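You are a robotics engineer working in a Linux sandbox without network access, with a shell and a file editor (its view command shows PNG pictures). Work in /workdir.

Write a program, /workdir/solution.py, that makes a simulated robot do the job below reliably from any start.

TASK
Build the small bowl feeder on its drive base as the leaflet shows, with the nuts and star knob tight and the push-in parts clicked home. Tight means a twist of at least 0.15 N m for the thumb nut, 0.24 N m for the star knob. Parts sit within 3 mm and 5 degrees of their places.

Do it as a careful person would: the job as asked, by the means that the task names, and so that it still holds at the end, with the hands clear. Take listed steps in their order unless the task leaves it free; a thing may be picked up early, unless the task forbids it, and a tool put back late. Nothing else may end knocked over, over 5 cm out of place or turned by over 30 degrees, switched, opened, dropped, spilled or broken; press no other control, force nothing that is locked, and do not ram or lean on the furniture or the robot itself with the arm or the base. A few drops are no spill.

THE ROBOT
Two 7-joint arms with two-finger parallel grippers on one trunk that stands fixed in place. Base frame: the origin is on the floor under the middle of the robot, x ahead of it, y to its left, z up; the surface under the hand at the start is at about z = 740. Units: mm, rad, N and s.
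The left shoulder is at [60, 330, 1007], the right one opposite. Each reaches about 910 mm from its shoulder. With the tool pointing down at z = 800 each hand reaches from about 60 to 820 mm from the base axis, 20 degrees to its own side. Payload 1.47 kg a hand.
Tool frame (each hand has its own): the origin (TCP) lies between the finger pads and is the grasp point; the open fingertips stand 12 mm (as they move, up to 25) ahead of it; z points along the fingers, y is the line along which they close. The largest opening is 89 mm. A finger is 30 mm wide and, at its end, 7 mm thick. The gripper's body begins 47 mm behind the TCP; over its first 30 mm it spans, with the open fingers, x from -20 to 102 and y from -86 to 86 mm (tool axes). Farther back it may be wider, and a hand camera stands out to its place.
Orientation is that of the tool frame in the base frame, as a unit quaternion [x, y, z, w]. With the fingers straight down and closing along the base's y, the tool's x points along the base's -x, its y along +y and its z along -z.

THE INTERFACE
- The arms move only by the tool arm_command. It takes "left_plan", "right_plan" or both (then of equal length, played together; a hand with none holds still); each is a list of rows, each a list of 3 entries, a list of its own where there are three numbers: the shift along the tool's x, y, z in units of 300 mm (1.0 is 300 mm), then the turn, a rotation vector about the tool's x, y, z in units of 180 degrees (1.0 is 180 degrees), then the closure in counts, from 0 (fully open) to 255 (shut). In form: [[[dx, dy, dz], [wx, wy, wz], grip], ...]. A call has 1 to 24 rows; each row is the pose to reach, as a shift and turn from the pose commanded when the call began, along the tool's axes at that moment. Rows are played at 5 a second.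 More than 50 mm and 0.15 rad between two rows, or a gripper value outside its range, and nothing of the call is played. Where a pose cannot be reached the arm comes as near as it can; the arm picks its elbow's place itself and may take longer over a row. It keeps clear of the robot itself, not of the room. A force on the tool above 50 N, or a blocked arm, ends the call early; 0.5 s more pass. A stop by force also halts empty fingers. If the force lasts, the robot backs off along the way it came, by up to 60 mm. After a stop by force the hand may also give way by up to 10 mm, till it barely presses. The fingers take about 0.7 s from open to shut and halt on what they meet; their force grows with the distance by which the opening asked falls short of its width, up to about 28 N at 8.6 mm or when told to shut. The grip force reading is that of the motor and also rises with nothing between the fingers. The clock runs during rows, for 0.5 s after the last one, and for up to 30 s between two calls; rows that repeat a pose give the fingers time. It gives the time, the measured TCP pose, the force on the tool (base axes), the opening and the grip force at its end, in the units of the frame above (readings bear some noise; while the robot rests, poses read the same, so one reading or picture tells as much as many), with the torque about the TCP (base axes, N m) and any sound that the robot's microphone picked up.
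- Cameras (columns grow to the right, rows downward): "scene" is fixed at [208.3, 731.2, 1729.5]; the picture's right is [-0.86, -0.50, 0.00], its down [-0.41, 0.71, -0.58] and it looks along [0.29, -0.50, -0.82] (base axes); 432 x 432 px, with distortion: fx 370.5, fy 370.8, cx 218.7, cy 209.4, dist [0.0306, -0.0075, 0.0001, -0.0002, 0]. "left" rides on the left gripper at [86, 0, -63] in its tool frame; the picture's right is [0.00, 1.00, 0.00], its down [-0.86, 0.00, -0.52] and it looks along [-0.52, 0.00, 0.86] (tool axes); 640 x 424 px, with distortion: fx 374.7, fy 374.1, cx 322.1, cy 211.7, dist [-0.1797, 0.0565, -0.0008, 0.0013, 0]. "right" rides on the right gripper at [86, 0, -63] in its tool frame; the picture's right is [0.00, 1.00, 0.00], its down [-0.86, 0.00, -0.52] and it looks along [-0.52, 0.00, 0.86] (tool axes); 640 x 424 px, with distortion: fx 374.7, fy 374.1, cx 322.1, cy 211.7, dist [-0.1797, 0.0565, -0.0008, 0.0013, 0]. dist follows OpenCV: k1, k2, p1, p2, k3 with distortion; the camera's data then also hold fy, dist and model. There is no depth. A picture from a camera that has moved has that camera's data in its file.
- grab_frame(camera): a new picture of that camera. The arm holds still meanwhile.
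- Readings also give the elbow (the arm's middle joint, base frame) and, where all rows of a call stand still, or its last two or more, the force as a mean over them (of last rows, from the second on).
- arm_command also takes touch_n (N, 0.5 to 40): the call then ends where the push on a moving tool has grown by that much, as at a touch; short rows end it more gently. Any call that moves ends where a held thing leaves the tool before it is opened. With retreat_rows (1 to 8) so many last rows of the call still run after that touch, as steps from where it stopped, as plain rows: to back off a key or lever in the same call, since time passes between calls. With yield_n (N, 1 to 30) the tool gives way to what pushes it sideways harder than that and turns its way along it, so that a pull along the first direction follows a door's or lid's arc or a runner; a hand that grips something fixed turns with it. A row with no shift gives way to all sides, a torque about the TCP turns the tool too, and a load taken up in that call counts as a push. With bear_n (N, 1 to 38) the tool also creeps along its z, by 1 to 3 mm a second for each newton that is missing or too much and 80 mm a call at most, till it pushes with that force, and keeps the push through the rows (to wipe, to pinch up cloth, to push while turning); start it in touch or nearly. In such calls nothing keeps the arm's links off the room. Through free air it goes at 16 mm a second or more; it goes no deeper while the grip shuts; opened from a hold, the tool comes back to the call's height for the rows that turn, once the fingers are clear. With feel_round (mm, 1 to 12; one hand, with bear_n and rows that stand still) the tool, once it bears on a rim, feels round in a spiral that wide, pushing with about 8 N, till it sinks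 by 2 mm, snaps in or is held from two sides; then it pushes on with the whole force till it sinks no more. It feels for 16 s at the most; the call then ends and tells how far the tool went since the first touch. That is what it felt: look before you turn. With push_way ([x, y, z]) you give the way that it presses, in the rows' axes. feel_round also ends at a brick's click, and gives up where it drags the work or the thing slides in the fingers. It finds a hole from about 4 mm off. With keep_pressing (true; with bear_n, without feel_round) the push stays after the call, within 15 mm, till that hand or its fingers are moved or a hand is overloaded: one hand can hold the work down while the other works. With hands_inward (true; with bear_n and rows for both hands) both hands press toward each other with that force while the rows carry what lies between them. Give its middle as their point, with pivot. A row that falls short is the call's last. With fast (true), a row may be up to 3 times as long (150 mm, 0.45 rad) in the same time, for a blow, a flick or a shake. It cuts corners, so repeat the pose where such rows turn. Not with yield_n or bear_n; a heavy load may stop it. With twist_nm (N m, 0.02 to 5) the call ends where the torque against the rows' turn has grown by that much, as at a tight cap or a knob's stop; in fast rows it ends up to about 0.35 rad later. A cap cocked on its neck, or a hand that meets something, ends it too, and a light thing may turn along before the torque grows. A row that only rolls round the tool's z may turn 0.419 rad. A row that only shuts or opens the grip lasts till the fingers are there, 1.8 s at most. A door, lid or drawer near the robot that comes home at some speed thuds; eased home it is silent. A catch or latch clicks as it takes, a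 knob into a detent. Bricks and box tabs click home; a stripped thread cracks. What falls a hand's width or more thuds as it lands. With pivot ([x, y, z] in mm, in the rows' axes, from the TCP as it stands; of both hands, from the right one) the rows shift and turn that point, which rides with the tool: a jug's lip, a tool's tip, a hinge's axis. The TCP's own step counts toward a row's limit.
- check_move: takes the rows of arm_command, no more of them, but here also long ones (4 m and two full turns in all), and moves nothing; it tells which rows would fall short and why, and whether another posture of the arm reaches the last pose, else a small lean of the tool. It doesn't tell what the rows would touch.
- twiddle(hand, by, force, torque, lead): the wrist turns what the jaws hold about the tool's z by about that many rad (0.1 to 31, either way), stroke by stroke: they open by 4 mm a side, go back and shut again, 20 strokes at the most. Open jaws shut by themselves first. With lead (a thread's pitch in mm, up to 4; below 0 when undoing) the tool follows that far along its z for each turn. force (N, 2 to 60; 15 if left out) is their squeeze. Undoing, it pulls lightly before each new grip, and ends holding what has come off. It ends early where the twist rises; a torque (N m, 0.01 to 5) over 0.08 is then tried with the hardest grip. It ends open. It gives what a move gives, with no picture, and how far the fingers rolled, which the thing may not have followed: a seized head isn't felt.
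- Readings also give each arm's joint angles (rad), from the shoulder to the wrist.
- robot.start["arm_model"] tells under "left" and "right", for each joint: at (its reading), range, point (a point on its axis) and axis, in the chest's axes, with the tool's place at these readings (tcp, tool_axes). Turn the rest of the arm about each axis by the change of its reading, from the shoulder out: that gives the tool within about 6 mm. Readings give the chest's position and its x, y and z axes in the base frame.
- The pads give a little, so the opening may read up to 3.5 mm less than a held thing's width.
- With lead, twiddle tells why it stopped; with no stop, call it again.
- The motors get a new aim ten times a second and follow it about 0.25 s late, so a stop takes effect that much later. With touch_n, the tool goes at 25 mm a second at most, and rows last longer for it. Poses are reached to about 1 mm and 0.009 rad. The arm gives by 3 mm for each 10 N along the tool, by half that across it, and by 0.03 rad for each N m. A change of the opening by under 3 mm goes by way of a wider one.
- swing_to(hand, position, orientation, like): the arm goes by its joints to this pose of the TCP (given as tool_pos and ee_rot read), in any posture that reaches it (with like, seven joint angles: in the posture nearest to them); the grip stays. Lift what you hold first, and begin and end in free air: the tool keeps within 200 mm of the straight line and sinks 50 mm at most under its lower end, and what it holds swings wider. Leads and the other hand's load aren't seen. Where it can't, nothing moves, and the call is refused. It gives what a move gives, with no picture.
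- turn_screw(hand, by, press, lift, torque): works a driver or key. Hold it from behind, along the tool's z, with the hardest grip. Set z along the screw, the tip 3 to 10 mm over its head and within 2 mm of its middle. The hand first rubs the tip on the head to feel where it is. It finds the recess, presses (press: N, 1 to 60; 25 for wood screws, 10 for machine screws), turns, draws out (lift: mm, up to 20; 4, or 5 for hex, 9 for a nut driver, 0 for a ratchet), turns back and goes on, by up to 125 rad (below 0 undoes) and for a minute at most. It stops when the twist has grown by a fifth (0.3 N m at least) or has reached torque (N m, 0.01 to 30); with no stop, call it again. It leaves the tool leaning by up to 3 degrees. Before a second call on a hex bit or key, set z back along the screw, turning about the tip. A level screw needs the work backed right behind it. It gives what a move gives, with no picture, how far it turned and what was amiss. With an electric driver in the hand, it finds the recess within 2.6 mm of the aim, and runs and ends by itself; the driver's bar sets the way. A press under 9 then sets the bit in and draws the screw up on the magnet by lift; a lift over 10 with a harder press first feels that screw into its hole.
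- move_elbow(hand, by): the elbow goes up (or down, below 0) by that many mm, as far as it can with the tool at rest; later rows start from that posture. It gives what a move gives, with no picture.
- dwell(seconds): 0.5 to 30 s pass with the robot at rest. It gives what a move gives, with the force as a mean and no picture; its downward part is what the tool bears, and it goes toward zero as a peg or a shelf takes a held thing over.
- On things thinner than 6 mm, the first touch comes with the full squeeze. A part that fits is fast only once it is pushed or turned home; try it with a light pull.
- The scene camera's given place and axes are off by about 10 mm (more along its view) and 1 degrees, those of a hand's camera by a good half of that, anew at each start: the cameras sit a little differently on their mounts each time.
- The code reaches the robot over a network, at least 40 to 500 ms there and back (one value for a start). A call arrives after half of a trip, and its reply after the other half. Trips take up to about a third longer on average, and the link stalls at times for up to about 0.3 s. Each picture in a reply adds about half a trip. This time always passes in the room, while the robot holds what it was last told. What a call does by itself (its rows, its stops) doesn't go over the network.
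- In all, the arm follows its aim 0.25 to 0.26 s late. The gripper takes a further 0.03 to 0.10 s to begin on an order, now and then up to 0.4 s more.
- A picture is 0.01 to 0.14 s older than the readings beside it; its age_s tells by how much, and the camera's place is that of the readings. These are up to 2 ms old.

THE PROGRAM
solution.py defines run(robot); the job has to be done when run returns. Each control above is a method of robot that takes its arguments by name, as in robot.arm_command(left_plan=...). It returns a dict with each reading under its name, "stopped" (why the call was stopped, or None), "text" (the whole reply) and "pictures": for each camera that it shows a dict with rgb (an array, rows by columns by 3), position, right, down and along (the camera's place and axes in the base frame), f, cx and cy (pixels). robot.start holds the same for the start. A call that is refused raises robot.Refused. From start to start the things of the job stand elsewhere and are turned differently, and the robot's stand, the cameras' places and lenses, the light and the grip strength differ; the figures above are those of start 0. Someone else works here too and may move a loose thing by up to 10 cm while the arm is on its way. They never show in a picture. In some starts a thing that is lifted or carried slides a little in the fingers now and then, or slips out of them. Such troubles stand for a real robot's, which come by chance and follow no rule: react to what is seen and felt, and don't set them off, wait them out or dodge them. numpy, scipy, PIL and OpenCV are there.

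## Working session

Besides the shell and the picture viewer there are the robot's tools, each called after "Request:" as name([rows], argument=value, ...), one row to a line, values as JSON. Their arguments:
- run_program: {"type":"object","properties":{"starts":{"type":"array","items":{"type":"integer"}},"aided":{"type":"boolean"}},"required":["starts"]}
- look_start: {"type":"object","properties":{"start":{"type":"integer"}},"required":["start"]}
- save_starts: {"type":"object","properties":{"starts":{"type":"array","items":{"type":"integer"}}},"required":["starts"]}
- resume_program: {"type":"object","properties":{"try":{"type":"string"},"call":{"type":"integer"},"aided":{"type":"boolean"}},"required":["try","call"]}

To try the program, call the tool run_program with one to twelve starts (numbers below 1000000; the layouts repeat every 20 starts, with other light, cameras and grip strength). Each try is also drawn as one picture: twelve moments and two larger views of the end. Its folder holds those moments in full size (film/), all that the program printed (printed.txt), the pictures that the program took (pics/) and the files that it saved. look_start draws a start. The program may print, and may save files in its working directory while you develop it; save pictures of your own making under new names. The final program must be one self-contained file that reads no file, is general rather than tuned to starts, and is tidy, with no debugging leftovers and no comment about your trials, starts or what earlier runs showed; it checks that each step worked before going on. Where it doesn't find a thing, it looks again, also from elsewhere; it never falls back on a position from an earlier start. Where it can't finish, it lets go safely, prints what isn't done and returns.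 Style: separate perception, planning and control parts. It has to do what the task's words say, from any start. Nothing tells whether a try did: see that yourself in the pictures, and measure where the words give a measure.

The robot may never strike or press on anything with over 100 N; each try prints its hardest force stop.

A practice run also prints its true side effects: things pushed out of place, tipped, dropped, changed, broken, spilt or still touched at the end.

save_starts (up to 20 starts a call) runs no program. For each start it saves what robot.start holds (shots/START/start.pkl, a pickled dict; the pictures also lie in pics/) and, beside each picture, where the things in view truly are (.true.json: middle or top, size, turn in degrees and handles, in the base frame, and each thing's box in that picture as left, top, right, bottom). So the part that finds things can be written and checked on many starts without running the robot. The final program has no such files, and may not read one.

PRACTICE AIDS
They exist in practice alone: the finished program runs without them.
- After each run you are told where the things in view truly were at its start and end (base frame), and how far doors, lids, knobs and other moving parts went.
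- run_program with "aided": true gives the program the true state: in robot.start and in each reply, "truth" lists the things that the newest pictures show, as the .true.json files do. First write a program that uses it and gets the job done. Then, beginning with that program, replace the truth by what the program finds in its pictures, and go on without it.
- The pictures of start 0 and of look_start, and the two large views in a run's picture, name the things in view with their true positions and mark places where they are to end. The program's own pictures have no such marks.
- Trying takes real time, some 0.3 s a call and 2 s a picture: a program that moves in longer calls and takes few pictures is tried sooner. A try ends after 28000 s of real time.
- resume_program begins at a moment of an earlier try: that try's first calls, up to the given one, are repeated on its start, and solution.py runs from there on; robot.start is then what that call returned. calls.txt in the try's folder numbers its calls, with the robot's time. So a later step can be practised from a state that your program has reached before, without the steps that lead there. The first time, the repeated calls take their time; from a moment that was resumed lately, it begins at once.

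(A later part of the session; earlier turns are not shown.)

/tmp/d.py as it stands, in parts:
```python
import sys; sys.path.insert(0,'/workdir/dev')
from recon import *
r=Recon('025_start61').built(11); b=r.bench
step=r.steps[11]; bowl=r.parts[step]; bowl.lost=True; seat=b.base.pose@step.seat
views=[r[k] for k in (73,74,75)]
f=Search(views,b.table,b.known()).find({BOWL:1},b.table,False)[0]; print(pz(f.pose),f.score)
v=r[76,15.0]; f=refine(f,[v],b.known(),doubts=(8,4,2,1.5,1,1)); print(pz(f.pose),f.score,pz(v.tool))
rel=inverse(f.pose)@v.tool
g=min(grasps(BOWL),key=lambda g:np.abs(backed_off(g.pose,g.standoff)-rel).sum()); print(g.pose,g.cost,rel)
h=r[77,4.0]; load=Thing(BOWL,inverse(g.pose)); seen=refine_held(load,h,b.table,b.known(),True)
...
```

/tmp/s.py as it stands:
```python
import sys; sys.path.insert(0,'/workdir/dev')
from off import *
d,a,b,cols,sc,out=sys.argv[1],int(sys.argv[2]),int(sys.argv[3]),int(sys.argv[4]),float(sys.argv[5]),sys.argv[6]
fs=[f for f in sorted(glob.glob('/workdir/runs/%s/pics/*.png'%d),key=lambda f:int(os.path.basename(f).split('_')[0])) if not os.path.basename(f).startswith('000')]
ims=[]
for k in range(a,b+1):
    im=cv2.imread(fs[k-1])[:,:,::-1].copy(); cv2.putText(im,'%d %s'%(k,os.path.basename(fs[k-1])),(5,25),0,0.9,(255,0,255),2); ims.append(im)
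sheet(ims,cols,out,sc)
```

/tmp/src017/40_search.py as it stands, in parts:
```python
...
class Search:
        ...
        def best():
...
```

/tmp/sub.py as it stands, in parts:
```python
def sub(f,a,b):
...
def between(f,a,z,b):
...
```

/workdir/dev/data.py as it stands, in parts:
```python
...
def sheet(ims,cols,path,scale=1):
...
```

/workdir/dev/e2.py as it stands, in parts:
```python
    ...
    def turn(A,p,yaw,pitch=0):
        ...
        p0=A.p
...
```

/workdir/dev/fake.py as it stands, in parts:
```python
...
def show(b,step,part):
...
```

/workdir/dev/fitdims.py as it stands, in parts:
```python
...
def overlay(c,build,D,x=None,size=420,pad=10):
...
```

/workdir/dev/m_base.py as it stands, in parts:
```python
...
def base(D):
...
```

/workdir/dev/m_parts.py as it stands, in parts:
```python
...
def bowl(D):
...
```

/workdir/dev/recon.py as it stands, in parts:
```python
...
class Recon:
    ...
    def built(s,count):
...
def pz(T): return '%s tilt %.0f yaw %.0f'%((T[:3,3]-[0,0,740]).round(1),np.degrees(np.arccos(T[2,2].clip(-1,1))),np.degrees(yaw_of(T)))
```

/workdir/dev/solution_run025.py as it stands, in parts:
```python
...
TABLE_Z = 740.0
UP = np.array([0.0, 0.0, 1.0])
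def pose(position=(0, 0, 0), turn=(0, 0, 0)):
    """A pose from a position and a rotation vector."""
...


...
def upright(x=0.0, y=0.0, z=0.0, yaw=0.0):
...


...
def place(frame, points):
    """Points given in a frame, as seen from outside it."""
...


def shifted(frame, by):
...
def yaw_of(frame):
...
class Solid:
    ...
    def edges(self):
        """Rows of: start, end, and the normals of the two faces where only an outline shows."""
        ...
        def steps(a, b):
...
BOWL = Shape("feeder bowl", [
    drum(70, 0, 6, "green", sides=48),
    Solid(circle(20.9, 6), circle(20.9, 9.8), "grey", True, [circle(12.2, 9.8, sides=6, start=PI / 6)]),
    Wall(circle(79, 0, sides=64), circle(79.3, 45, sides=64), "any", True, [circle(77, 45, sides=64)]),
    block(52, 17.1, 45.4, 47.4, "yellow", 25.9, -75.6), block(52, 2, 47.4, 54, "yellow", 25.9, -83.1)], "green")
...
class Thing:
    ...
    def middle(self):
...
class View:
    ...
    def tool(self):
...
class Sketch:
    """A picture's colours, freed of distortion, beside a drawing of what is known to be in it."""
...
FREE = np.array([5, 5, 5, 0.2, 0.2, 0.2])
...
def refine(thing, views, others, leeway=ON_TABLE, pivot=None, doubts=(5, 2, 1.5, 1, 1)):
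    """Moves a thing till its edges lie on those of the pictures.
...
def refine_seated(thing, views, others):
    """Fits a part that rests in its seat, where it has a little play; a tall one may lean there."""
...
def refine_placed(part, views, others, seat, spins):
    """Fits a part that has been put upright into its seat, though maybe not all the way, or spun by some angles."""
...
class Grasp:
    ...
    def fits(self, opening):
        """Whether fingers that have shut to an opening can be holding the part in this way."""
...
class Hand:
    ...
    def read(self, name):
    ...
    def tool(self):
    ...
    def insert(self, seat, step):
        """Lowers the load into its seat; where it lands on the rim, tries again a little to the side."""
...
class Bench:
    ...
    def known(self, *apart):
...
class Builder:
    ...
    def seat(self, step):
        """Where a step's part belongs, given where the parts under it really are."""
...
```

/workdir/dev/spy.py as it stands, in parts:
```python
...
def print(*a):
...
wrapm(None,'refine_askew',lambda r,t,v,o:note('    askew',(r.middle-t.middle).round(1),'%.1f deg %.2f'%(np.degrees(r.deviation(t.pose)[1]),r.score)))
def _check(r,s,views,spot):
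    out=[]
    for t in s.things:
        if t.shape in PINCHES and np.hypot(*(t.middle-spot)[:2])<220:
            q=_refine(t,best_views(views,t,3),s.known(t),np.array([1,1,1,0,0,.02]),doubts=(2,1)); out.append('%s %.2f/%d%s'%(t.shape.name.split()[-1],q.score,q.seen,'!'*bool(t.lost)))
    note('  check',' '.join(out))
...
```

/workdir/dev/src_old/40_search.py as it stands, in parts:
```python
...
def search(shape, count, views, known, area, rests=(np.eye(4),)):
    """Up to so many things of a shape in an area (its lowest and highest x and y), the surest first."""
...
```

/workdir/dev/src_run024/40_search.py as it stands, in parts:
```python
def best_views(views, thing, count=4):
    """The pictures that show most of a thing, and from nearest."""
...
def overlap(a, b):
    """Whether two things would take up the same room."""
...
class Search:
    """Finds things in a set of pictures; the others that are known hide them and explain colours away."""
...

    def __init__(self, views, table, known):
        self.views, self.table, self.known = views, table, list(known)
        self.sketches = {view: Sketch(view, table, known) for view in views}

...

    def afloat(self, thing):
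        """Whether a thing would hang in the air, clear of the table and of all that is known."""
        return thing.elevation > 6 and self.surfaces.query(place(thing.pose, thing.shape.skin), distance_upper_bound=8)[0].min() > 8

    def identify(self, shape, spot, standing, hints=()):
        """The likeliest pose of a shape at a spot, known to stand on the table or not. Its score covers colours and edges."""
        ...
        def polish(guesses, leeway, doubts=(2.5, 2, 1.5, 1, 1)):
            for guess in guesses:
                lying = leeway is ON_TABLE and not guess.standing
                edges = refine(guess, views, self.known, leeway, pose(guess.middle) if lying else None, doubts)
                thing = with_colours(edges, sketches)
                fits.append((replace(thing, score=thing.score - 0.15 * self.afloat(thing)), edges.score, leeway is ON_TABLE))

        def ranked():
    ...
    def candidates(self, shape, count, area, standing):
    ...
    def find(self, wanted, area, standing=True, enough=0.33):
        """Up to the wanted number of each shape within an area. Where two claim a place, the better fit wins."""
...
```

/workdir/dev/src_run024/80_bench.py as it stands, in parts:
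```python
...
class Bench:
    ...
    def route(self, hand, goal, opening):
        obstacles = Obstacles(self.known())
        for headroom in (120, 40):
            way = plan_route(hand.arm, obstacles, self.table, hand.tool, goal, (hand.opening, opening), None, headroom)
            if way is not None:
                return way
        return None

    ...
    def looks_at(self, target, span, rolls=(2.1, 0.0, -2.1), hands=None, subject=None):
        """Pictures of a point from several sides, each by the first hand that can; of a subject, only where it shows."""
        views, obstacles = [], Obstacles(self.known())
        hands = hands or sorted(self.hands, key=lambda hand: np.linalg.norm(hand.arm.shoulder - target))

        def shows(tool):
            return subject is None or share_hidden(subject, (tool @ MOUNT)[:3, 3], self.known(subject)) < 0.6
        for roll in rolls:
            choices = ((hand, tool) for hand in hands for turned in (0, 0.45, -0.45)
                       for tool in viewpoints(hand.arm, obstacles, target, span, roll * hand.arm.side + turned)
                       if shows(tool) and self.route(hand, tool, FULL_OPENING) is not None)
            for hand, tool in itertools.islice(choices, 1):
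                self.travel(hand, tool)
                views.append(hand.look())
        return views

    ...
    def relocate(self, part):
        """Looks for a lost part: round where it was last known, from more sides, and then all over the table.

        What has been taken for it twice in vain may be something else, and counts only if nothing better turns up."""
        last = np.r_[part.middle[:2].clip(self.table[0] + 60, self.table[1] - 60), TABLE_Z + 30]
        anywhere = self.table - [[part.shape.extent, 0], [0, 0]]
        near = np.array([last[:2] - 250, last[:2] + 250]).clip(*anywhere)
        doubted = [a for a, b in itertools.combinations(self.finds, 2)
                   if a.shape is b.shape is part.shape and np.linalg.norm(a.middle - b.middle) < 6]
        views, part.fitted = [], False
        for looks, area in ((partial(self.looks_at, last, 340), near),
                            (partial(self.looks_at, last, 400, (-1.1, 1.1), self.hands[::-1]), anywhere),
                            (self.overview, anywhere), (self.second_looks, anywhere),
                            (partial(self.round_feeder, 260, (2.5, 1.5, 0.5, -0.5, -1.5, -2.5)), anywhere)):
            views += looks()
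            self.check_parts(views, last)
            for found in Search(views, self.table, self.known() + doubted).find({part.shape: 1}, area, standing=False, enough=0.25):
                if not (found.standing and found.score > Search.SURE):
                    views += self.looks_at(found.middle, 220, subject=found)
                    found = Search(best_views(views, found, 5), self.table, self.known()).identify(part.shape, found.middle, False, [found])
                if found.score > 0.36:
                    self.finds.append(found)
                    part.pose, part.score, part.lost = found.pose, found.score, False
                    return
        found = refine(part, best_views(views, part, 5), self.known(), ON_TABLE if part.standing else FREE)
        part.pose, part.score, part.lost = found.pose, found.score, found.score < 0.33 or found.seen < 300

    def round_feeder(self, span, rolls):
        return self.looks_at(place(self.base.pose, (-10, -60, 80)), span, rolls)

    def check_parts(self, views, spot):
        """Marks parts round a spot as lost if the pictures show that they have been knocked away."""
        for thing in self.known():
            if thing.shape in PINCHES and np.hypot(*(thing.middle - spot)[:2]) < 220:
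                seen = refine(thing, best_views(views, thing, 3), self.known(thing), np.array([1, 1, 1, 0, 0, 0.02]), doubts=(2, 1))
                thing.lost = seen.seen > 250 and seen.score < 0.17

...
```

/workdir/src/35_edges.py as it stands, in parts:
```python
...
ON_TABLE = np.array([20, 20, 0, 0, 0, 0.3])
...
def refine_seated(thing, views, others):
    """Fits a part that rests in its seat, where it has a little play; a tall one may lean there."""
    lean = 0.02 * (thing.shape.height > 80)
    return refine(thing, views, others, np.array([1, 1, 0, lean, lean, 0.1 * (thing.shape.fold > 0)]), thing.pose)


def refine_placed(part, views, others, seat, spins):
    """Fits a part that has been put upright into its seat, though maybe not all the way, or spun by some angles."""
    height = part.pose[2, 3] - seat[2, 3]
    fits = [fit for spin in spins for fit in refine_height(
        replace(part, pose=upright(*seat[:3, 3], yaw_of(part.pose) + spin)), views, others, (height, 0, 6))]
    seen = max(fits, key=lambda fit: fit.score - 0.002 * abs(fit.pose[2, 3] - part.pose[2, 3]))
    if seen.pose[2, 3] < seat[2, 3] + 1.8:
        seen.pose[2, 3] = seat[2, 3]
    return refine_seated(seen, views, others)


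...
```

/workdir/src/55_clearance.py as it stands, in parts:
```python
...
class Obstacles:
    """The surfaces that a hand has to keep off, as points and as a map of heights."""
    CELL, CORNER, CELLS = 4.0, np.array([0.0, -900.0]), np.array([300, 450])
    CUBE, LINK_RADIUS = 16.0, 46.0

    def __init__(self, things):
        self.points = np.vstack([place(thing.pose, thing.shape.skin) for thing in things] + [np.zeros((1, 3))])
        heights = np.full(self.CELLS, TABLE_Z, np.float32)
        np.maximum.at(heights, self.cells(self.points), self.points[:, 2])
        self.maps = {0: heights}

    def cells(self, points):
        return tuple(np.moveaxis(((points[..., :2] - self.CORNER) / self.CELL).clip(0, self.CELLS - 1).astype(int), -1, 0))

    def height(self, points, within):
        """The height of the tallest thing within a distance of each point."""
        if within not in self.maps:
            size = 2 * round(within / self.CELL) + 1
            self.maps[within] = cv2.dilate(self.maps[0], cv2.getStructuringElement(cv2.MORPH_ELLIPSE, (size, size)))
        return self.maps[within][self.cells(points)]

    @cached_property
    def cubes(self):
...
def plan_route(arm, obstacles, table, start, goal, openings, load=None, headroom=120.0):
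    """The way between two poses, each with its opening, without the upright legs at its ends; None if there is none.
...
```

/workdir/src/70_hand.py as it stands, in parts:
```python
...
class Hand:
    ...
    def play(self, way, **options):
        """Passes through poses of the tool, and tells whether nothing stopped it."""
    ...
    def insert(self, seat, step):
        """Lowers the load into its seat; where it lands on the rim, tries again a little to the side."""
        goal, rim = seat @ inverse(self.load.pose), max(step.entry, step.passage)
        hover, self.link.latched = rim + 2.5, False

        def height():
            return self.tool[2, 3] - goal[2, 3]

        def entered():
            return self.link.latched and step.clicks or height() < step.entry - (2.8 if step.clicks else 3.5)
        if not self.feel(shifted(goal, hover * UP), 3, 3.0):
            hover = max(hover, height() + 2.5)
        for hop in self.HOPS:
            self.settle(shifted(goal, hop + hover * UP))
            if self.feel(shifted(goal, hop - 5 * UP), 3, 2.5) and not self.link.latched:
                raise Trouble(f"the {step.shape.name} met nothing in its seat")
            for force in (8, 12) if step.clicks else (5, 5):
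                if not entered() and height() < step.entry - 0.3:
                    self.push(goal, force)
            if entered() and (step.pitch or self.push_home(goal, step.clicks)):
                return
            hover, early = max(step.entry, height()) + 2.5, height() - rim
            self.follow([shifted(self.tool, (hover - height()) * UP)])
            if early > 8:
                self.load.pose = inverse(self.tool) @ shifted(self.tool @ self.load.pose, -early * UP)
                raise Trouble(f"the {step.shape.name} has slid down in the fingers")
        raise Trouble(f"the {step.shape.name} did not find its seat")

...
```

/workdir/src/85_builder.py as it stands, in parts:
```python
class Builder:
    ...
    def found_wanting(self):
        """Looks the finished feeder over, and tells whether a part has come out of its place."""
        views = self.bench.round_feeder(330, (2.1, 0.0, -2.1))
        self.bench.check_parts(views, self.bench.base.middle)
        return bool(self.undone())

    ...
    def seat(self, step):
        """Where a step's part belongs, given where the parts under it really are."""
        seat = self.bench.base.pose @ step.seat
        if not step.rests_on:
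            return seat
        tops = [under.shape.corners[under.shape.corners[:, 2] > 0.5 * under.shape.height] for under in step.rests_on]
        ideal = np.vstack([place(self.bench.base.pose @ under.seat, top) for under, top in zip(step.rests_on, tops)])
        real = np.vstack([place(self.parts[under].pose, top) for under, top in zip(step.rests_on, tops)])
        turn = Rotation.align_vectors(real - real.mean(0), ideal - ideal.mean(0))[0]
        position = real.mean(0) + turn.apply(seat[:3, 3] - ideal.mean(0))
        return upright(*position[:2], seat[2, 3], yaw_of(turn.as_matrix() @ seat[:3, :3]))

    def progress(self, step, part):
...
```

View /workdir/v/r61c.png

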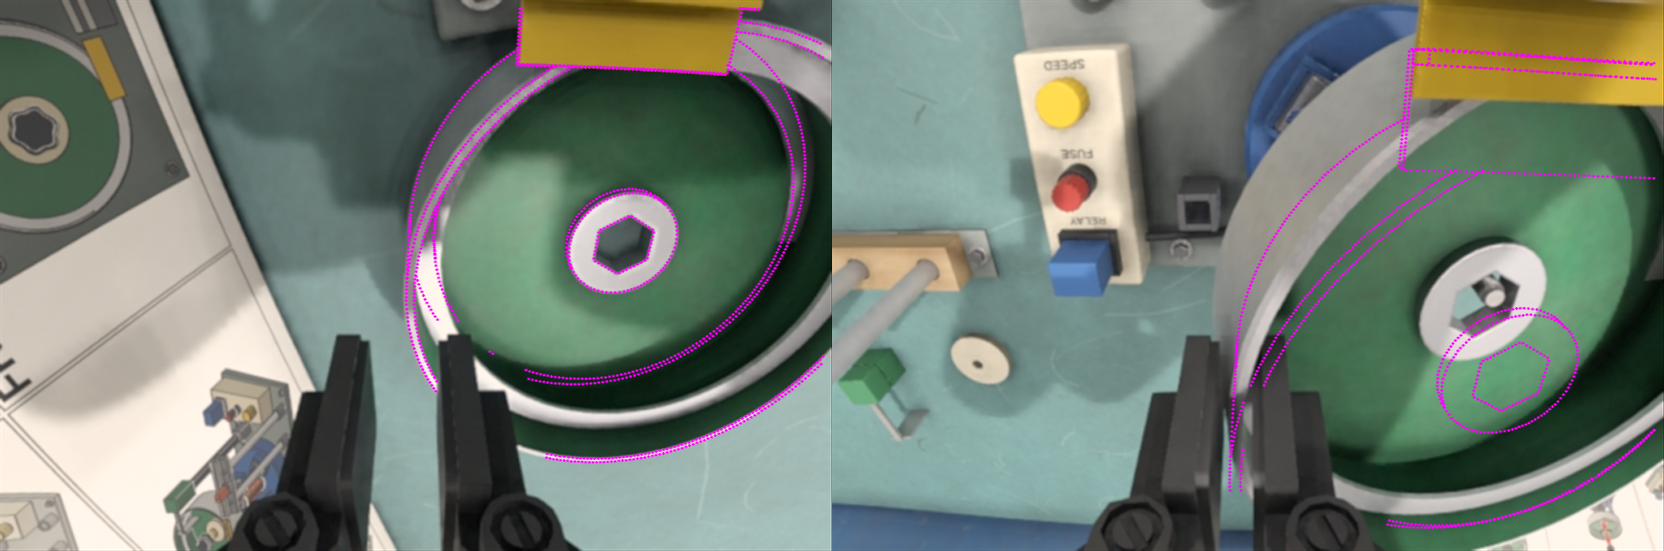

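```bash
cd /workdir && sed -i 's/^g=min.*/g=min(grasps(BOWL),key=lambda g:g.cost+50*np.abs(g.pose-rel)[:3,:3].sum()); print(g.pose,g.cost)/' /tmp/d.py && cat >> /tmp/d.py <<'E'
print('seat',pz(seat))
views=[r[k] for k in (78,79,80)]; best=[]
rng=np.random.default_rng(0)
for k in range(150):
    f=refine(Thing(BOWL,seat@pose((0,0,rng.uniform(5,35)),rng.normal(0,.2,3))),views,b.known(),FREE*2,None,(16,10,6,4,2,1.5,1,1)); best.append(f)
best.sort(key=lambda f:-f.score)
for f in best[:4]: print(pz(f.pose),f.score)
sheet([overlay(h,[Thing(BOWL,h.tool@seen.pose)],1.1)]+[overlay(v,[best[0]],1.1) for v in views],2,'v/r61c.png')
E
OMP_NUM_THREADS=1 python /tmp/d.py
```

```text
[616.3 176.3   0. ] tilt 0 yaw -11 0.6171037796697825
[616.4 176.5   0. ] tilt 0 yaw -11 0.49880652730897024 [693.5 159.7 104.3] tilt 180 yaw -101
[[-0.   -1.    0.   78.  ]
 [-1.    0.    0.   -0.  ]
 [-0.    0.   -1.   47.31]
 [ 0.    0.    0.    1.  ]] 0.0
[-0.9 -3.2 18.1] [ 4.7 -0.7 -0.3] 0.3579912435942425 [580.4   0.1 175.4] tilt 5 yaw -89
seat [580.1   5.5 148. ] tilt 0 yaw -90
[577.5   7.3 164.1] tilt 24 yaw -85 0.23841893305728798
[569.7   4.1 152.9] tilt 21 yaw -98 0.20571049541386102
[572.    7.4 157.6] tilt 30 yaw -78 0.19933107379940923
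[573.2   7.5 154.5] tilt 18 yaw -79 0.1983747663562108
```

View /workdir/v/r61c.png

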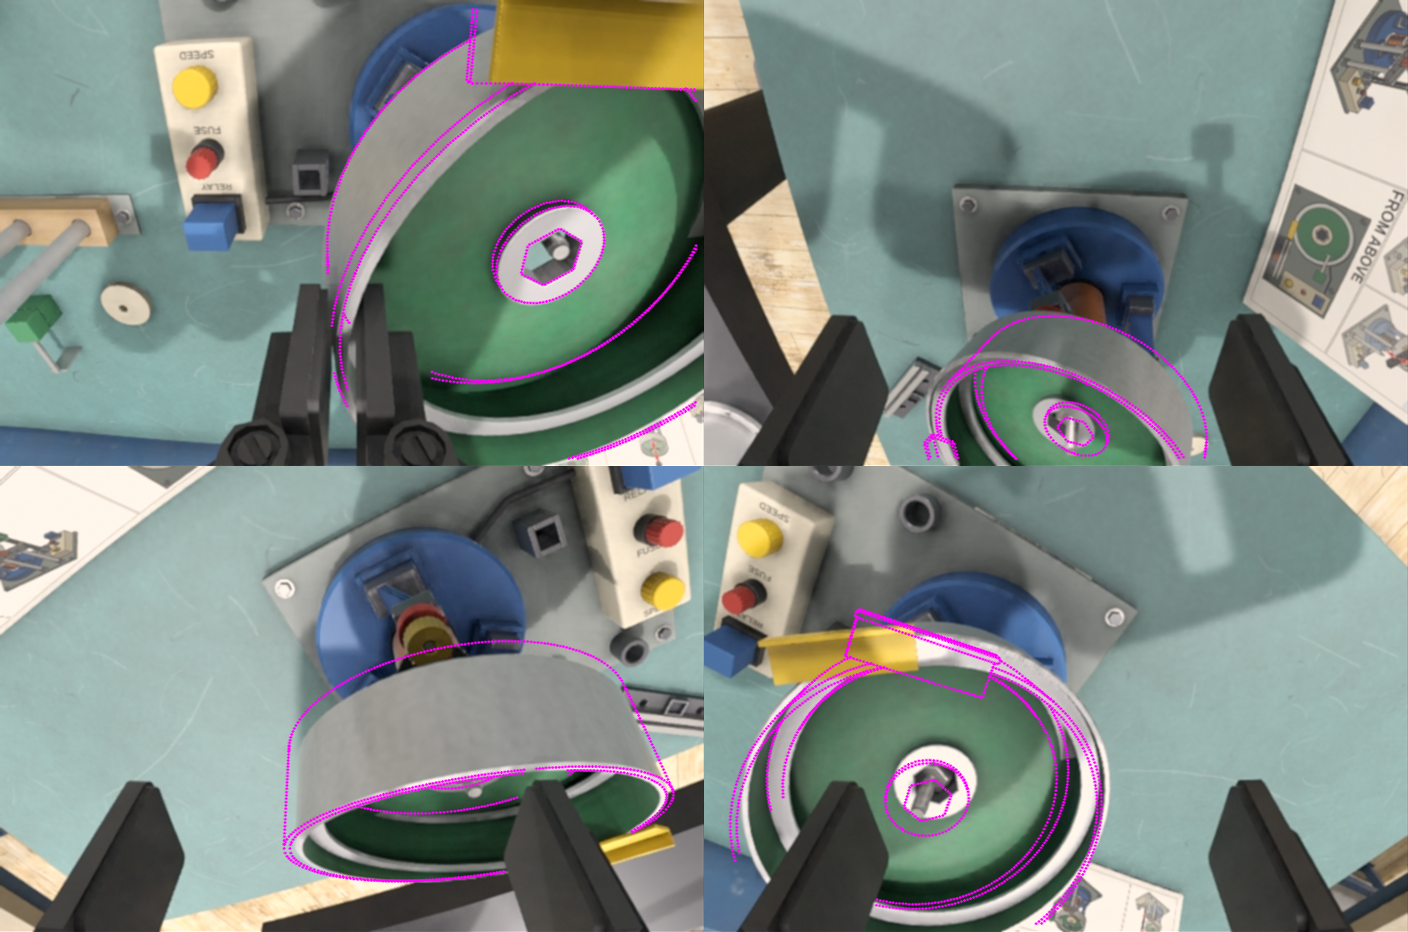

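```bash
cd /workdir && python /tmp/s.py 025_start66 87 98 4 0.6 v/r66a.png; for d in runs/025_*; do echo -n "$d $(ls $d/pics | grep -c png) "; done
```

```text
runs/025_start61 113 runs/025_start62 100 runs/025_start65 96 runs/025_start66 101 runs/025_start69 96 runs/025_start71 96 runs/025_start72 96 runs/025_start73 104 runs/025_start74 99 runs/025_start75 99 runs/025_start77 103 runs/025_start80 107 
```

View /workdir/v/r66a.png

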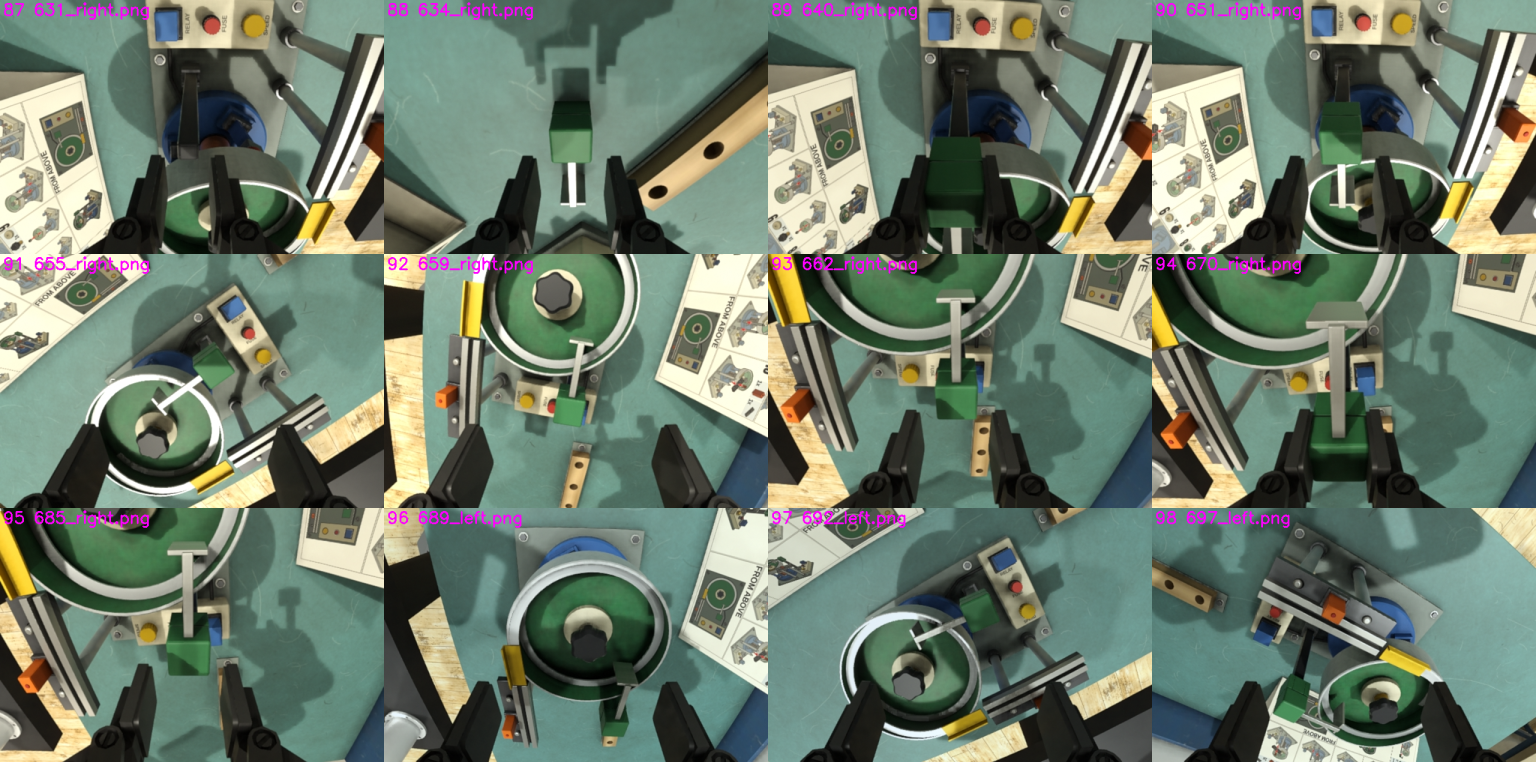

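```bash
cd /workdir && cat > /tmp/e.py <<'E'
import sys; sys.path.insert(0,'/workdir/dev')
from recon import *
r=Recon('025_start66').built(19); b=r.bench
post,sw=r.parts[r.steps[18]],r.parts[r.steps[19]]; seat=b.base.pose@r.steps[18].seat; sseat=b.base.pose@r.steps[19].seat
f=refine_placed(post,[r[87,24.]],b.known(post),seat,(0,)); print('post 87',pz(f.pose),f.score,f.seen); post.pose=f.pose
sw.pose=shifted(sseat,36*UP); f=refine_seated(post,[r[89,27.5]],b.known(post)); print('post 89',pz(f.pose),f.score,f.seen)
sw.pose=sseat
for vs in ([r[90,37.5]],[r[90,37.5],r[91],r[92]],[r[95,37.5]],[r[96],r[97],r[98]]):
    f=refine_placed(sw,vs,b.known(sw),sseat,(0,)); print('switch',pz(f.pose),f.score)
    f=refine_seated(post,vs,b.known(post)); print('   post',pz(f.pose),f.score,f.seen)
E
OMP_NUM_THREADS=1 python /tmp/e.py; python - <<'E'
import glob,re,collections
import numpy as np
A=collections.defaultdict(list)
for f in sorted(glob.glob('/workdir/runs/02[0-4]_*/trace.txt')):
    L=open(f).read().split('\n')
    for a,b in zip(L,L[1:]):
        if b.endswith(': fitted') and 'inspect' in a:
            m=re.search(r'\[(.*?)\] angle (\S+)',a); A[b[14:-8]].append((np.hypot(*[float(x) for x in m[1].split()][:2]),float(m[2])))
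for k,v in A.items(): v=np.array(v); print('%-15s'%k,len(v),'aside',np.sort(v[:,0])[-4:].round(1),'angle',np.sort(v[:,1])[-5:])
E
```

```text
post 87 [616.2   0.6  12. ] tilt 1 yaw 2 0.4992135090333119 448.945272233306
post 89 [615.    0.7  12. ] tilt 0 yaw 0 0.4828284217045921 238.57643449242585
switch [615.3   0.8 170. ] tilt 0 yaw 91 0.5648079558535798
   post [615.6   0.7  12. ] tilt 0 yaw -0 0.5995962199013833 126.0
switch [615.3   0.3 170. ] tilt 0 yaw 91 0.5816703308553305
   post [615.9   0.6  12. ] tilt 1 yaw -8 0.46720813316896326 254.055994106308
switch [615.    0.6 170. ] tilt 0 yaw 85 0.6292177841631738
   post [616.2   0.6  12. ] tilt 1 yaw -1 0.5111313737548764 77.9606139633847
switch [615.6   0.7 170. ] tilt 0 yaw 85 0.5505804877118585
   post [616.3   0.7  12. ] tilt 0 yaw -1 0.6676100162484516 263.4834898921936
speed knob      48 aside [0.3 0.3 0.3 0.3] angle [0.8 0.8 0.9 0.9 0.9]
fuse            48 aside [1.  1.1 1.2 1.3] angle [1.7 1.9 1.9 2.  2.2]
relay           47 aside [0.7 0.8 0.8 1.1] angle [1.1 1.5 1.6 1.7 3.9]
magnet coil     47 aside [1. 1. 1. 1.] angle [0. 0. 0. 0. 0.]
spring pack     141 aside [1.  1.  1.  1.2] angle [1.1 1.1 1.2 1.4 1.5]
armature plate  47 aside [1.2 1.3 1.3 1.5] angle [0.7 0.7 0.9 1.  1.3]
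thumb nut       136 aside [0.9 1.  1.5 1.6] angle [0. 0. 0. 0. 0.]
feeder bowl     44 aside [1.4 1.5 1.6 1.7] angle [1.4 1.5 1.8 1.9 2.5]
centre cone     43 aside [1.3 1.5 1.6 1.9] angle [0. 0. 0. 0. 0.]
star knob       44 aside [1.5 1.5 1.6 1.7] angle [29.3 29.4 29.7 29.7 29.9]
rail pillar     86 aside [0.9 0.9 0.9 1.2] angle [0.2 0.2 0.3 0.4 0.4]
feed rail       43 aside [1.6 1.7 1.8 1.9] angle [0.4 0.5 0.7 0.8 3.9]
rail sensor     42 aside [0.8 0.9 1.2 1.4] angle [1.6 1.6 1.9 2.9 3.3]
square post     42 aside [0.9 0.9 1.  1.1] angle [2.1 2.3 2.4 2.4 2.9]
level switch    42 aside [1.  1.2 1.4 1.5] angle [2.4 2.4 2.5 2.5 2.7]
```

```bash
cd /workdir && cp -r src dev/src_run025 && python - <<'E'
exec(open('/workdir/dev/sub.py').read())
sub('85_builder.py','''        return upright(*position[:2], seat[2, 3], yaw_of(turn.as_matrix() @ seat[:3, :3]))
''','''        return upright(*position[:2], seat[2, 3], yaw_of(seat) + np.clip(turn.as_rotvec()[2], -0.015, 0.015))
''')
between('35_edges.py','''    """Fits a part that rests in its seat''','''

def refine_placed''','''    """Fits a part that rests in its seat, where it has a little play. A tall one may lean; a slim one's spin does not show."""
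    lean, spin = 0.02 * (thing.shape.height > 80), 0.1 * (thing.shape.fold > 0 and thing.shape.radius > 12)
    return refine(thing, views, others, np.array([1, 1, 0, lean, lean, spin]), thing.pose)
''')
between('55_clearance.py','''    """The surfaces that a hand has to keep off''','''    def cells(''','''    """The surfaces that a hand has to keep off, as points and as a map of heights.

    A lost thing may still be where it was last known, so it stays on the map."""
    CELL, CORNER, CELLS = 4.0, np.array([0.0, -900.0]), np.array([300, 450])
    CUBE, LINK_RADIUS = 16.0, 46.0

    def __init__(self, things):
        skins = {thing: place(thing.pose, thing.shape.skin) for thing in things}
        self.points = np.vstack([skin for thing, skin in skins.items() if not thing.lost] + [np.zeros((1, 3))])
        self.maps = {0: np.full(self.CELLS, TABLE_Z, np.float32)}
        for skin in skins.values():
            np.maximum.at(self.maps[0], self.cells(skin), skin[:, 2])

''')
sub('80_bench.py','''        obstacles = Obstacles(self.known())
        for headroom in (120, 40):
            way = plan_route(hand.arm, obstacles, self.table, hand.tool, goal, (hand.opening, opening), None, headroom)
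''','''        for things, headroom in ((self.things, 120), (self.things, 40), (self.known(), 120)):
            way = plan_route(hand.arm, Obstacles(things), self.table, hand.tool, goal, (hand.opening, opening), None, headroom)
''')
sub('80_bench.py','views, obstacles = [], Obstacles(self.known())','views, obstacles = [], Obstacles(self.things)')
sub('70_hand.py','''3, 2.5) and not self.link.latched:
''','''3, 2.5) and not (self.link.latched or step.passage):
''')
sub('40_search.py','''                fits.append((replace(thing, score=thing.score - 0.15 * self.afloat(thing)), edges.score, leeway is ON_TABLE))
''','''                thing.score = thing.score * min(1.0, thing.seen / (4 * shape.extent)) - 0.15 * self.afloat(thing)
                fits.append((thing, edges.score, leeway is ON_TABLE))
''')
E
cat > /tmp/f.py <<'E'
import sys; sys.path.insert(0,'/workdir/dev')
from recon import *
r=Recon('025_start61').built(11); b=r.bench
step=r.steps[11]; bowl=r.parts[step]; seat=b.base.pose@step.seat; ims=[]
last=np.r_[seat[:2,3],770]; near=np.array([last[:2]-250,last[:2]+250])
for ks in ((78,79,80),(84,85,86),(84,85,86,87,88),(105,106,107)):
    for t in b.things: t.lost=t is bowl
    views=[r[k] for k in ks]; t0=time.time()
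    b.check_parts(views,last); print(ks,[t.shape.name for t in b.things if t.lost])
    S=Search(views,b.table,b.known())
    C=S.candidates(BOWL,1,near,False)
    for c in C: print('  ',pz(c.pose),'%.2f'%c.score,int(c.seen))
    print(time.time()-t0); ims+=[overlay(v,[max(C,key=lambda c:c.score)]) for v in views[-3:]]
sheet(ims,3,'v/r61d.png',0.7)
E
OMP_NUM_THREADS=1 python /tmp/f.py
```

```text
(78, 79, 80) ['armature plate', 'feeder bowl', 'spring pack', 'spring pack', 'spring pack', 'thumb nut', 'thumb nut']
   [ 646.7 -267.8   78.9] tilt 90 yaw 18 0.29 438
   [624.8 -45.8  78.9] tilt 90 yaw -41 0.26 2591
   [660.6 -59.7  78.9] tilt 90 yaw 126 0.27 1335
   [244.9  53.9  78.9] tilt 90 yaw -133 0.11 954
   [668.   38.   78.5] tilt 84 yaw -66 0.16 2877
15.911500453948975
(84, 85, 86) ['armature plate', 'feeder bowl', 'magnet coil', 'spring pack', 'spring pack', 'thumb nut', 'thumb nut', 'thumb nut']
   [569.9  10.1 159.4] tilt 18 yaw -60 0.38 8175
   [ 545.9 -116.1   77.8] tilt 80 yaw 15 0.25 2714
   [ 529.1 -211.    51.8] tilt 56 yaw 134 0.28 1649
   [637.7 164.3  64.8] tilt 71 yaw 168 0.20 1851
17.76242470741272
(84, 85, 86, 87, 88) ['armature plate', 'feeder bowl', 'magnet coil', 'spring pack', 'spring pack', 'thumb nut', 'thumb nut', 'thumb nut']
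   [570.   10.  159.7] tilt 18 yaw -56 0.38 13929
   [ 531.9 -238.3   49.6] tilt 48 yaw -17 0.19 2235
   [649.5 175.1  64.6] tilt 67 yaw 166 0.17 2590
21.299800872802734
(105, 106, 107) ['armature plate', 'feeder bowl', 'spring pack', 'spring pack', 'thumb nut', 'thumb nut', 'thumb nut']
   [578.1 284.   78.9] tilt 90 yaw -19 0.23 337
   [481.5 178.7  78.9] tilt 90 yaw 114 0.09 1640
5.690642356872559
```

View /workdir/v/r61d.png

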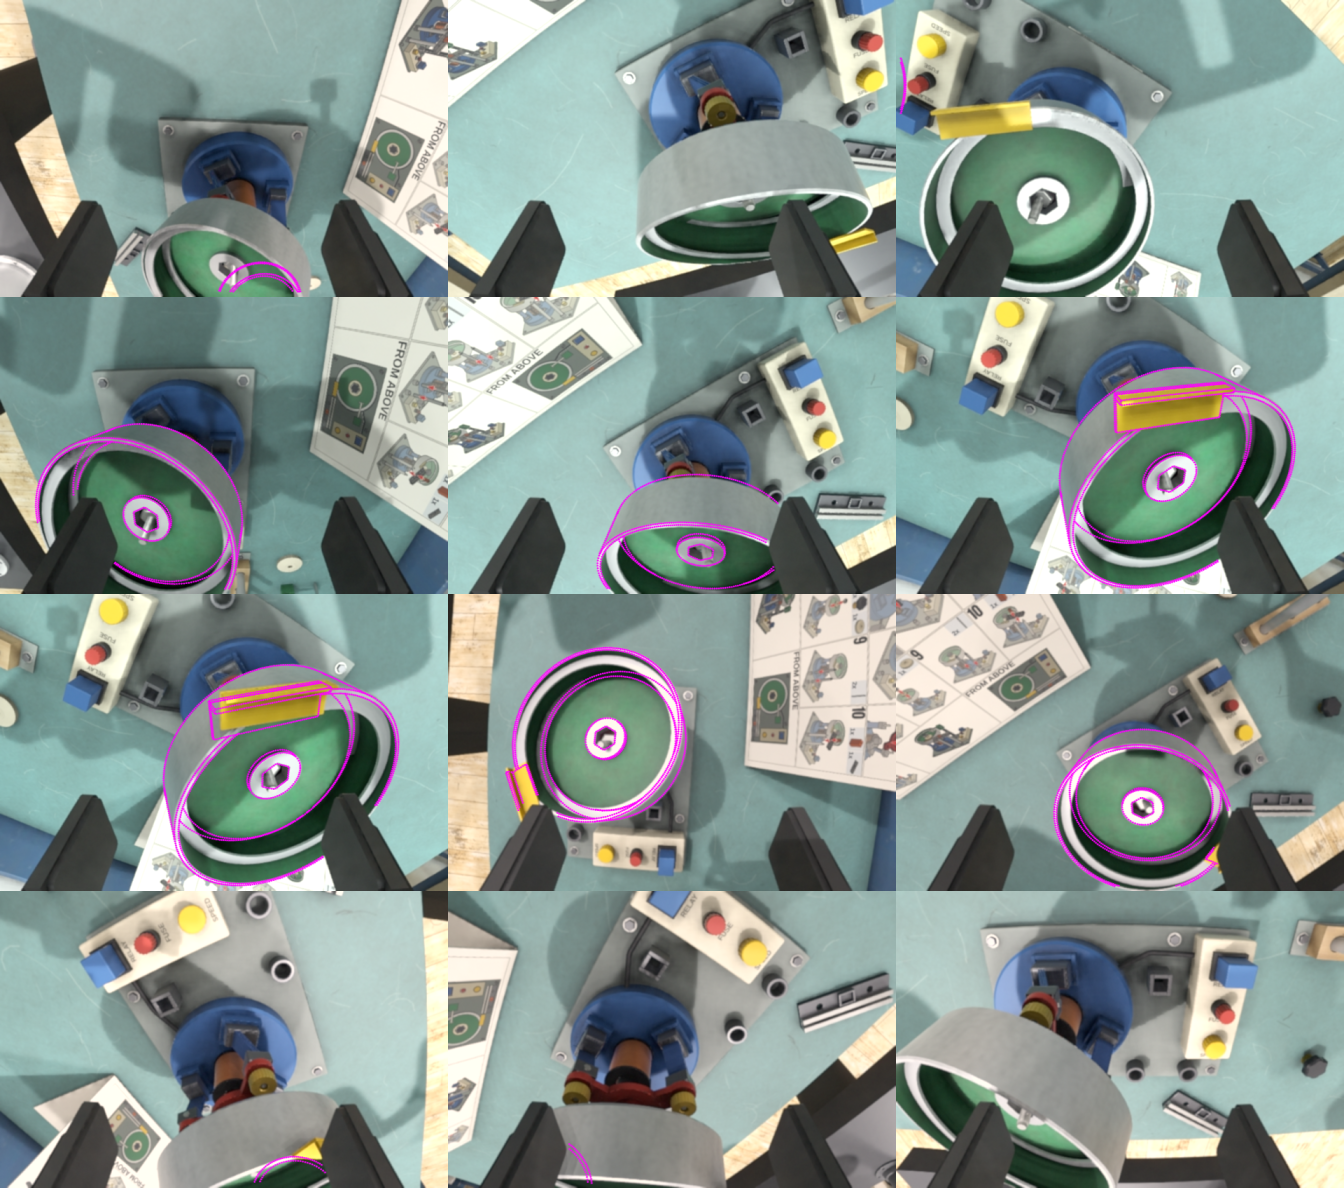

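```bash
cd /workdir && python - <<'E'
exec(open('/workdir/dev/sub.py').read())
between('40_search.py','''    def __init__(self, views, table, known):''','''    def afloat''','''    def __init__(self, views, table, others):
        self.views, self.table, self.others = views, table, list(others)
        self.known = [thing for thing in others if not thing.lost]
        self.sketches = {view: Sketch(view, table, self.known) for view in views}

    @cached_property
    def surfaces(self):
        return KDTree(np.vstack([place(thing.pose, thing.shape.skin) for thing in self.others] + [np.zeros((1, 3))]))

''')
sub('40_search.py','clear of the table and of all that is known.','clear of the table and of where the others were last known.')
between('80_bench.py','''        last = np.r_[part.middle[:2].clip(''','''    def round_feeder''','''        last = np.r_[part.middle[:2].clip(self.table[0] + 60, self.table[1] - 60), TABLE_Z + 30]
        last[2] += (Obstacles(self.known()).height(last, 22) - TABLE_Z) / 2
        anywhere = self.table - [[part.shape.extent, 0], [0, 0]]
        near = np.array([last[:2] - 250, last[:2] + 250]).clip(*anywhere)
        doubted = [a for a, b in itertools.combinations(self.finds, 2)
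                   if a.shape is b.shape is part.shape and np.linalg.norm(a.middle - b.middle) < 6]
        others, trusted = [thing for thing in self.things if thing is not part], self.known()
        views, part.fitted = [], False
        for looks, area in ((partial(self.looks_at, last, 340), near),
                            (partial(self.looks_at, last, 400, (-1.1, 1.1), self.hands[::-1]), anywhere),
                            (self.overview, anywhere), (self.second_looks, anywhere),
                            (partial(self.round_feeder, 260, (2.5, 1.5, 0.5, -0.5, -1.5, -2.5)), anywhere)):
            views += looks()
            self.check_parts(trusted, views, last)
            for found in Search(views, self.table, others + doubted).find({part.shape: 1}, area, standing=False, enough=0.25):
                if not (found.standing and found.score > Search.SURE):
                    views += self.looks_at(found.middle, 200 + part.shape.radius, subject=found)
                    found = Search(best_views(views, found, 5), self.table, others).identify(part.shape, found.middle, False, [found])
                if found.score > 0.36:
                    self.finds.append(found)
                    part.pose, part.score, part.lost = found.pose, found.score, False
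                    return self.check_parts([thing for thing in trusted if thing.lost], views, last)
        found = refine(part, best_views(views, part, 5), self.known(), ON_TABLE if part.standing else FREE)
        part.pose, part.score, part.lost = found.pose, found.score, found.score < 0.33 or found.seen < 300

''')
sub('80_bench.py','''    def check_parts(self, views, spot):
        """Marks parts round a spot as lost if the pictures show that they have been knocked away."""
        for thing in self.known():
''','''    def check_parts(self, things, views, spot):
        """Marks parts round a spot as lost if they should show in the pictures and do not, and else as not lost."""
        for thing in things:
''')
sub('85_builder.py','self.bench.check_parts(views, self.bench.base.middle)','self.bench.check_parts(self.bench.known(), views, self.bench.base.middle)')
sub('dev/spy.py','def _check(r,s,views,spot):','def _check(r,s,things,views,spot):')
E
cat > /tmp/f.py <<'E'
import sys; sys.path.insert(0,'/workdir/dev')
from recon import *
r=Recon('025_start61').built(11); b=r.bench
step=r.steps[11]; bowl=r.parts[step]; seat=b.base.pose@step.seat; ims=[]
last=np.r_[seat[:2,3],770]; near=np.array([last[:2]-250,last[:2]+250])
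for ks in ((78,79,80),(79,80),(84,85,86),(78,79,80,87,88),(105,106,107,108,109,110)):
    for t in b.things: t.lost=t is bowl
    views=[r[k] for k in ks]; t0=time.time(); trusted=b.known()
    b.check_parts(trusted,views,last); print(ks,[t.shape.name for t in b.things if t.lost])
    S=Search(views,b.table,trusted)
    C=S.candidates(BOWL,1,near,False)
    for c in C: print('  ',pz(c.pose),'%.2f'%c.score,int(c.seen))
    c=max(C,key=lambda c:c.score); bowl.pose=c.pose; bowl.lost=False
    b.check_parts([t for t in trusted if t.lost],views,last); print('  after',[t.shape.name for t in b.things if t.lost], [t.shape.name for t in trusted if overlap(c,t)])
    print(time.time()-t0)
E
OMP_NUM_THREADS=1 python /tmp/f.py
```

```text
(78, 79, 80) ['armature plate', 'feeder bowl', 'spring pack', 'spring pack', 'spring pack', 'thumb nut', 'thumb nut']
   [ 646.7 -267.8   78.9] tilt 90 yaw 18 0.29 438
   [570.2   7.2 158.4] tilt 25 yaw 64 0.41 6901
   [660.6 -59.7  78.9] tilt 90 yaw 126 0.27 1335
   [244.9  53.9  78.9] tilt 90 yaw -133 0.11 954
   [668.   38.   78.5] tilt 84 yaw -66 0.16 2877
  after [] []
16.92077898979187
(79, 80) ['armature plate', 'feeder bowl', 'spring pack', 'spring pack', 'thumb nut', 'thumb nut']
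   [667.3 -64.4  78.9] tilt 90 yaw 122 0.27 1416
   [573.6   8.9 158.8] tilt 26 yaw -60 0.36 5892
   [250.9  50.5  78.9] tilt 90 yaw -133 0.13 518
   [621.9  90.4  78.9] tilt 90 yaw 58 0.24 2408
  after [] []
14.167077779769897
(84, 85, 86) ['armature plate', 'feeder bowl', 'magnet coil', 'spring pack', 'spring pack', 'thumb nut', 'thumb nut', 'thumb nut']
   [569.9  10.1 159.4] tilt 18 yaw -60 0.53 8175
   [ 545.9 -116.1   77.8] tilt 80 yaw 15 0.25 2714
   [ 529.1 -211.    51.8] tilt 56 yaw 134 0.28 1649
   [637.7 164.3  64.8] tilt 71 yaw 168 0.20 1851
  after [] []
19.45236039161682
(78, 79, 80, 87, 88) ['armature plate', 'feeder bowl', 'spring pack', 'spring pack', 'spring pack', 'thumb nut', 'thumb nut']
   [594.4 -22.7  78.9] tilt 90 yaw 122 0.24 4646
   [ 575.6 -270.1   50.5] tilt 50 yaw -94 0.16 979
   [240.1  42.2  78.9] tilt 90 yaw -143 0.13 1082
   [702.6 -36.3  78.6] tilt 85 yaw -74 0.16 3599
  after ['armature plate', 'spring pack', 'spring pack', 'thumb nut', 'thumb nut'] ['drive base', 'armature plate', 'magnet coil', 'spring pack', 'thumb nut']
23.459278345108032
(105, 106, 107, 108, 109, 110) ['armature plate', 'feeder bowl', 'magnet coil', 'spring pack', 'spring pack', 'spring pack', 'thumb nut', 'thumb nut', 'thumb nut']
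   [580.  291.8  78.9] tilt 90 yaw -40 0.25 390
   [570.5  10.3 159.5] tilt 18 yaw 117 0.39 14511
   [866.7   8.2  -0. ] tilt 0 yaw 120 0.10 1332
   [ 858.4 -317.    78.9] tilt 90 yaw 157 0.08 335
   [ 601.7 -114.6   68.8] tilt 71 yaw 9 0.25 6810
  after ['spring pack'] []
28.84080958366394
```

```bash
cd /workdir && python - <<'E'
import glob,re,collections
import numpy as np
A=collections.defaultdict(list)
for f in sorted(glob.glob('/workdir/runs/02[0-4]_*/trace.txt')):
    for l in open(f):
        if '  check ' in l:
            for n,s,seen,ex in re.findall(r'(\w+) ([\d.]+)/(\d+)(!?)',l):
                if int(seen)>200 and not ex: A[n].append(float(s))
            ex=re.findall(r'(\w+) ([\d.]+)/(\d+)!',l)
            if len(ex)>1: print(f[14:25],l[:10],ex)
for k,v in A.items(): print('%-8s'%k,len(v),np.sort(v)[:8])
E
```

```text
020_start20   78   266 [('switch', '0.07', '1790'), ('rail', '0.08', '3299')]
020_start20   90   313 [('switch', '0.07', '1790'), ('rail', '0.08', '3288')]
020_start20  113   387 [('switch', '0.07', '1790'), ('rail', '0.08', '3299')]
020_start20  142   494 [('switch', '0.07', '1790'), ('rail', '0.08', '3291')]
020_start20  158   558 [('switch', '0.06', '1922'), ('rail', '0.08', '3449')]
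020_start20  165   610 [('switch', '0.07', '1820'), ('rail', '0.09', '3270')]
020_start20  172   645 [('switch', '0.07', '1820'), ('rail', '0.09', '3270')]
020_start20  204   758 [('switch', '0.07', '1821'), ('rail', '0.09', '3269')]
020_start20  239   881 [('switch', '0.06', '1821'), ('rail', '0.09', '3272')]
020_start20  261   976 [('switch', '0.06', '2251'), ('rail', '0.08', '3264')]
020_start20  676  2493 [('nut', '0.42', '255'), ('rail', '0.11', '1154')]
020_start20  682  2523 [('nut', '0.42', '255'), ('rail', '0.11', '1573')]
020_start20  713  2633 [('nut', '0.30', '310'), ('rail', '0.09', '1672')]
bowl     59 [0.4  0.41 0.41 0.42 0.46 0.46 0.47 0.48]
cone     158 [0.69 0.7  0.7  0.7  0.7  0.7  0.7  0.7 ]
rail     106 [0.5  0.52 0.6  0.6  0.6  0.61 0.61 0.61]
pack     116 [0.27 0.27 0.27 0.28 0.29 0.29 0.29 0.29]
switch   61 [0.4  0.42 0.43 0.43 0.43 0.43 0.44 0.44]
knob     187 [0.33 0.35 0.36 0.36 0.36 0.38 0.38 0.39]
fuse     75 [0.41 0.43 0.43 0.44 0.45 0.47 0.47 0.48]
relay    89 [0.5  0.5  0.51 0.51 0.51 0.51 0.51 0.52]
sensor   89 [0.61 0.61 0.63 0.63 0.63 0.64 0.64 0.64]
post     214 [0.22 0.26 0.27 0.27 0.29 0.3  0.31 0.32]
pillar   261 [0.3  0.38 0.39 0.39 0.4  0.4  0.41 0.42]
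coil     34 [0.18 0.18 0.29 0.3  0.31 0.35 0.36 0.39]
nut      53 [0.57 0.57 0.63 0.66 0.66 0.67 0.67 0.68]
plate    14 [0.37 0.37 0.42 0.49 0.49 0.5  0.5  0.51]
```

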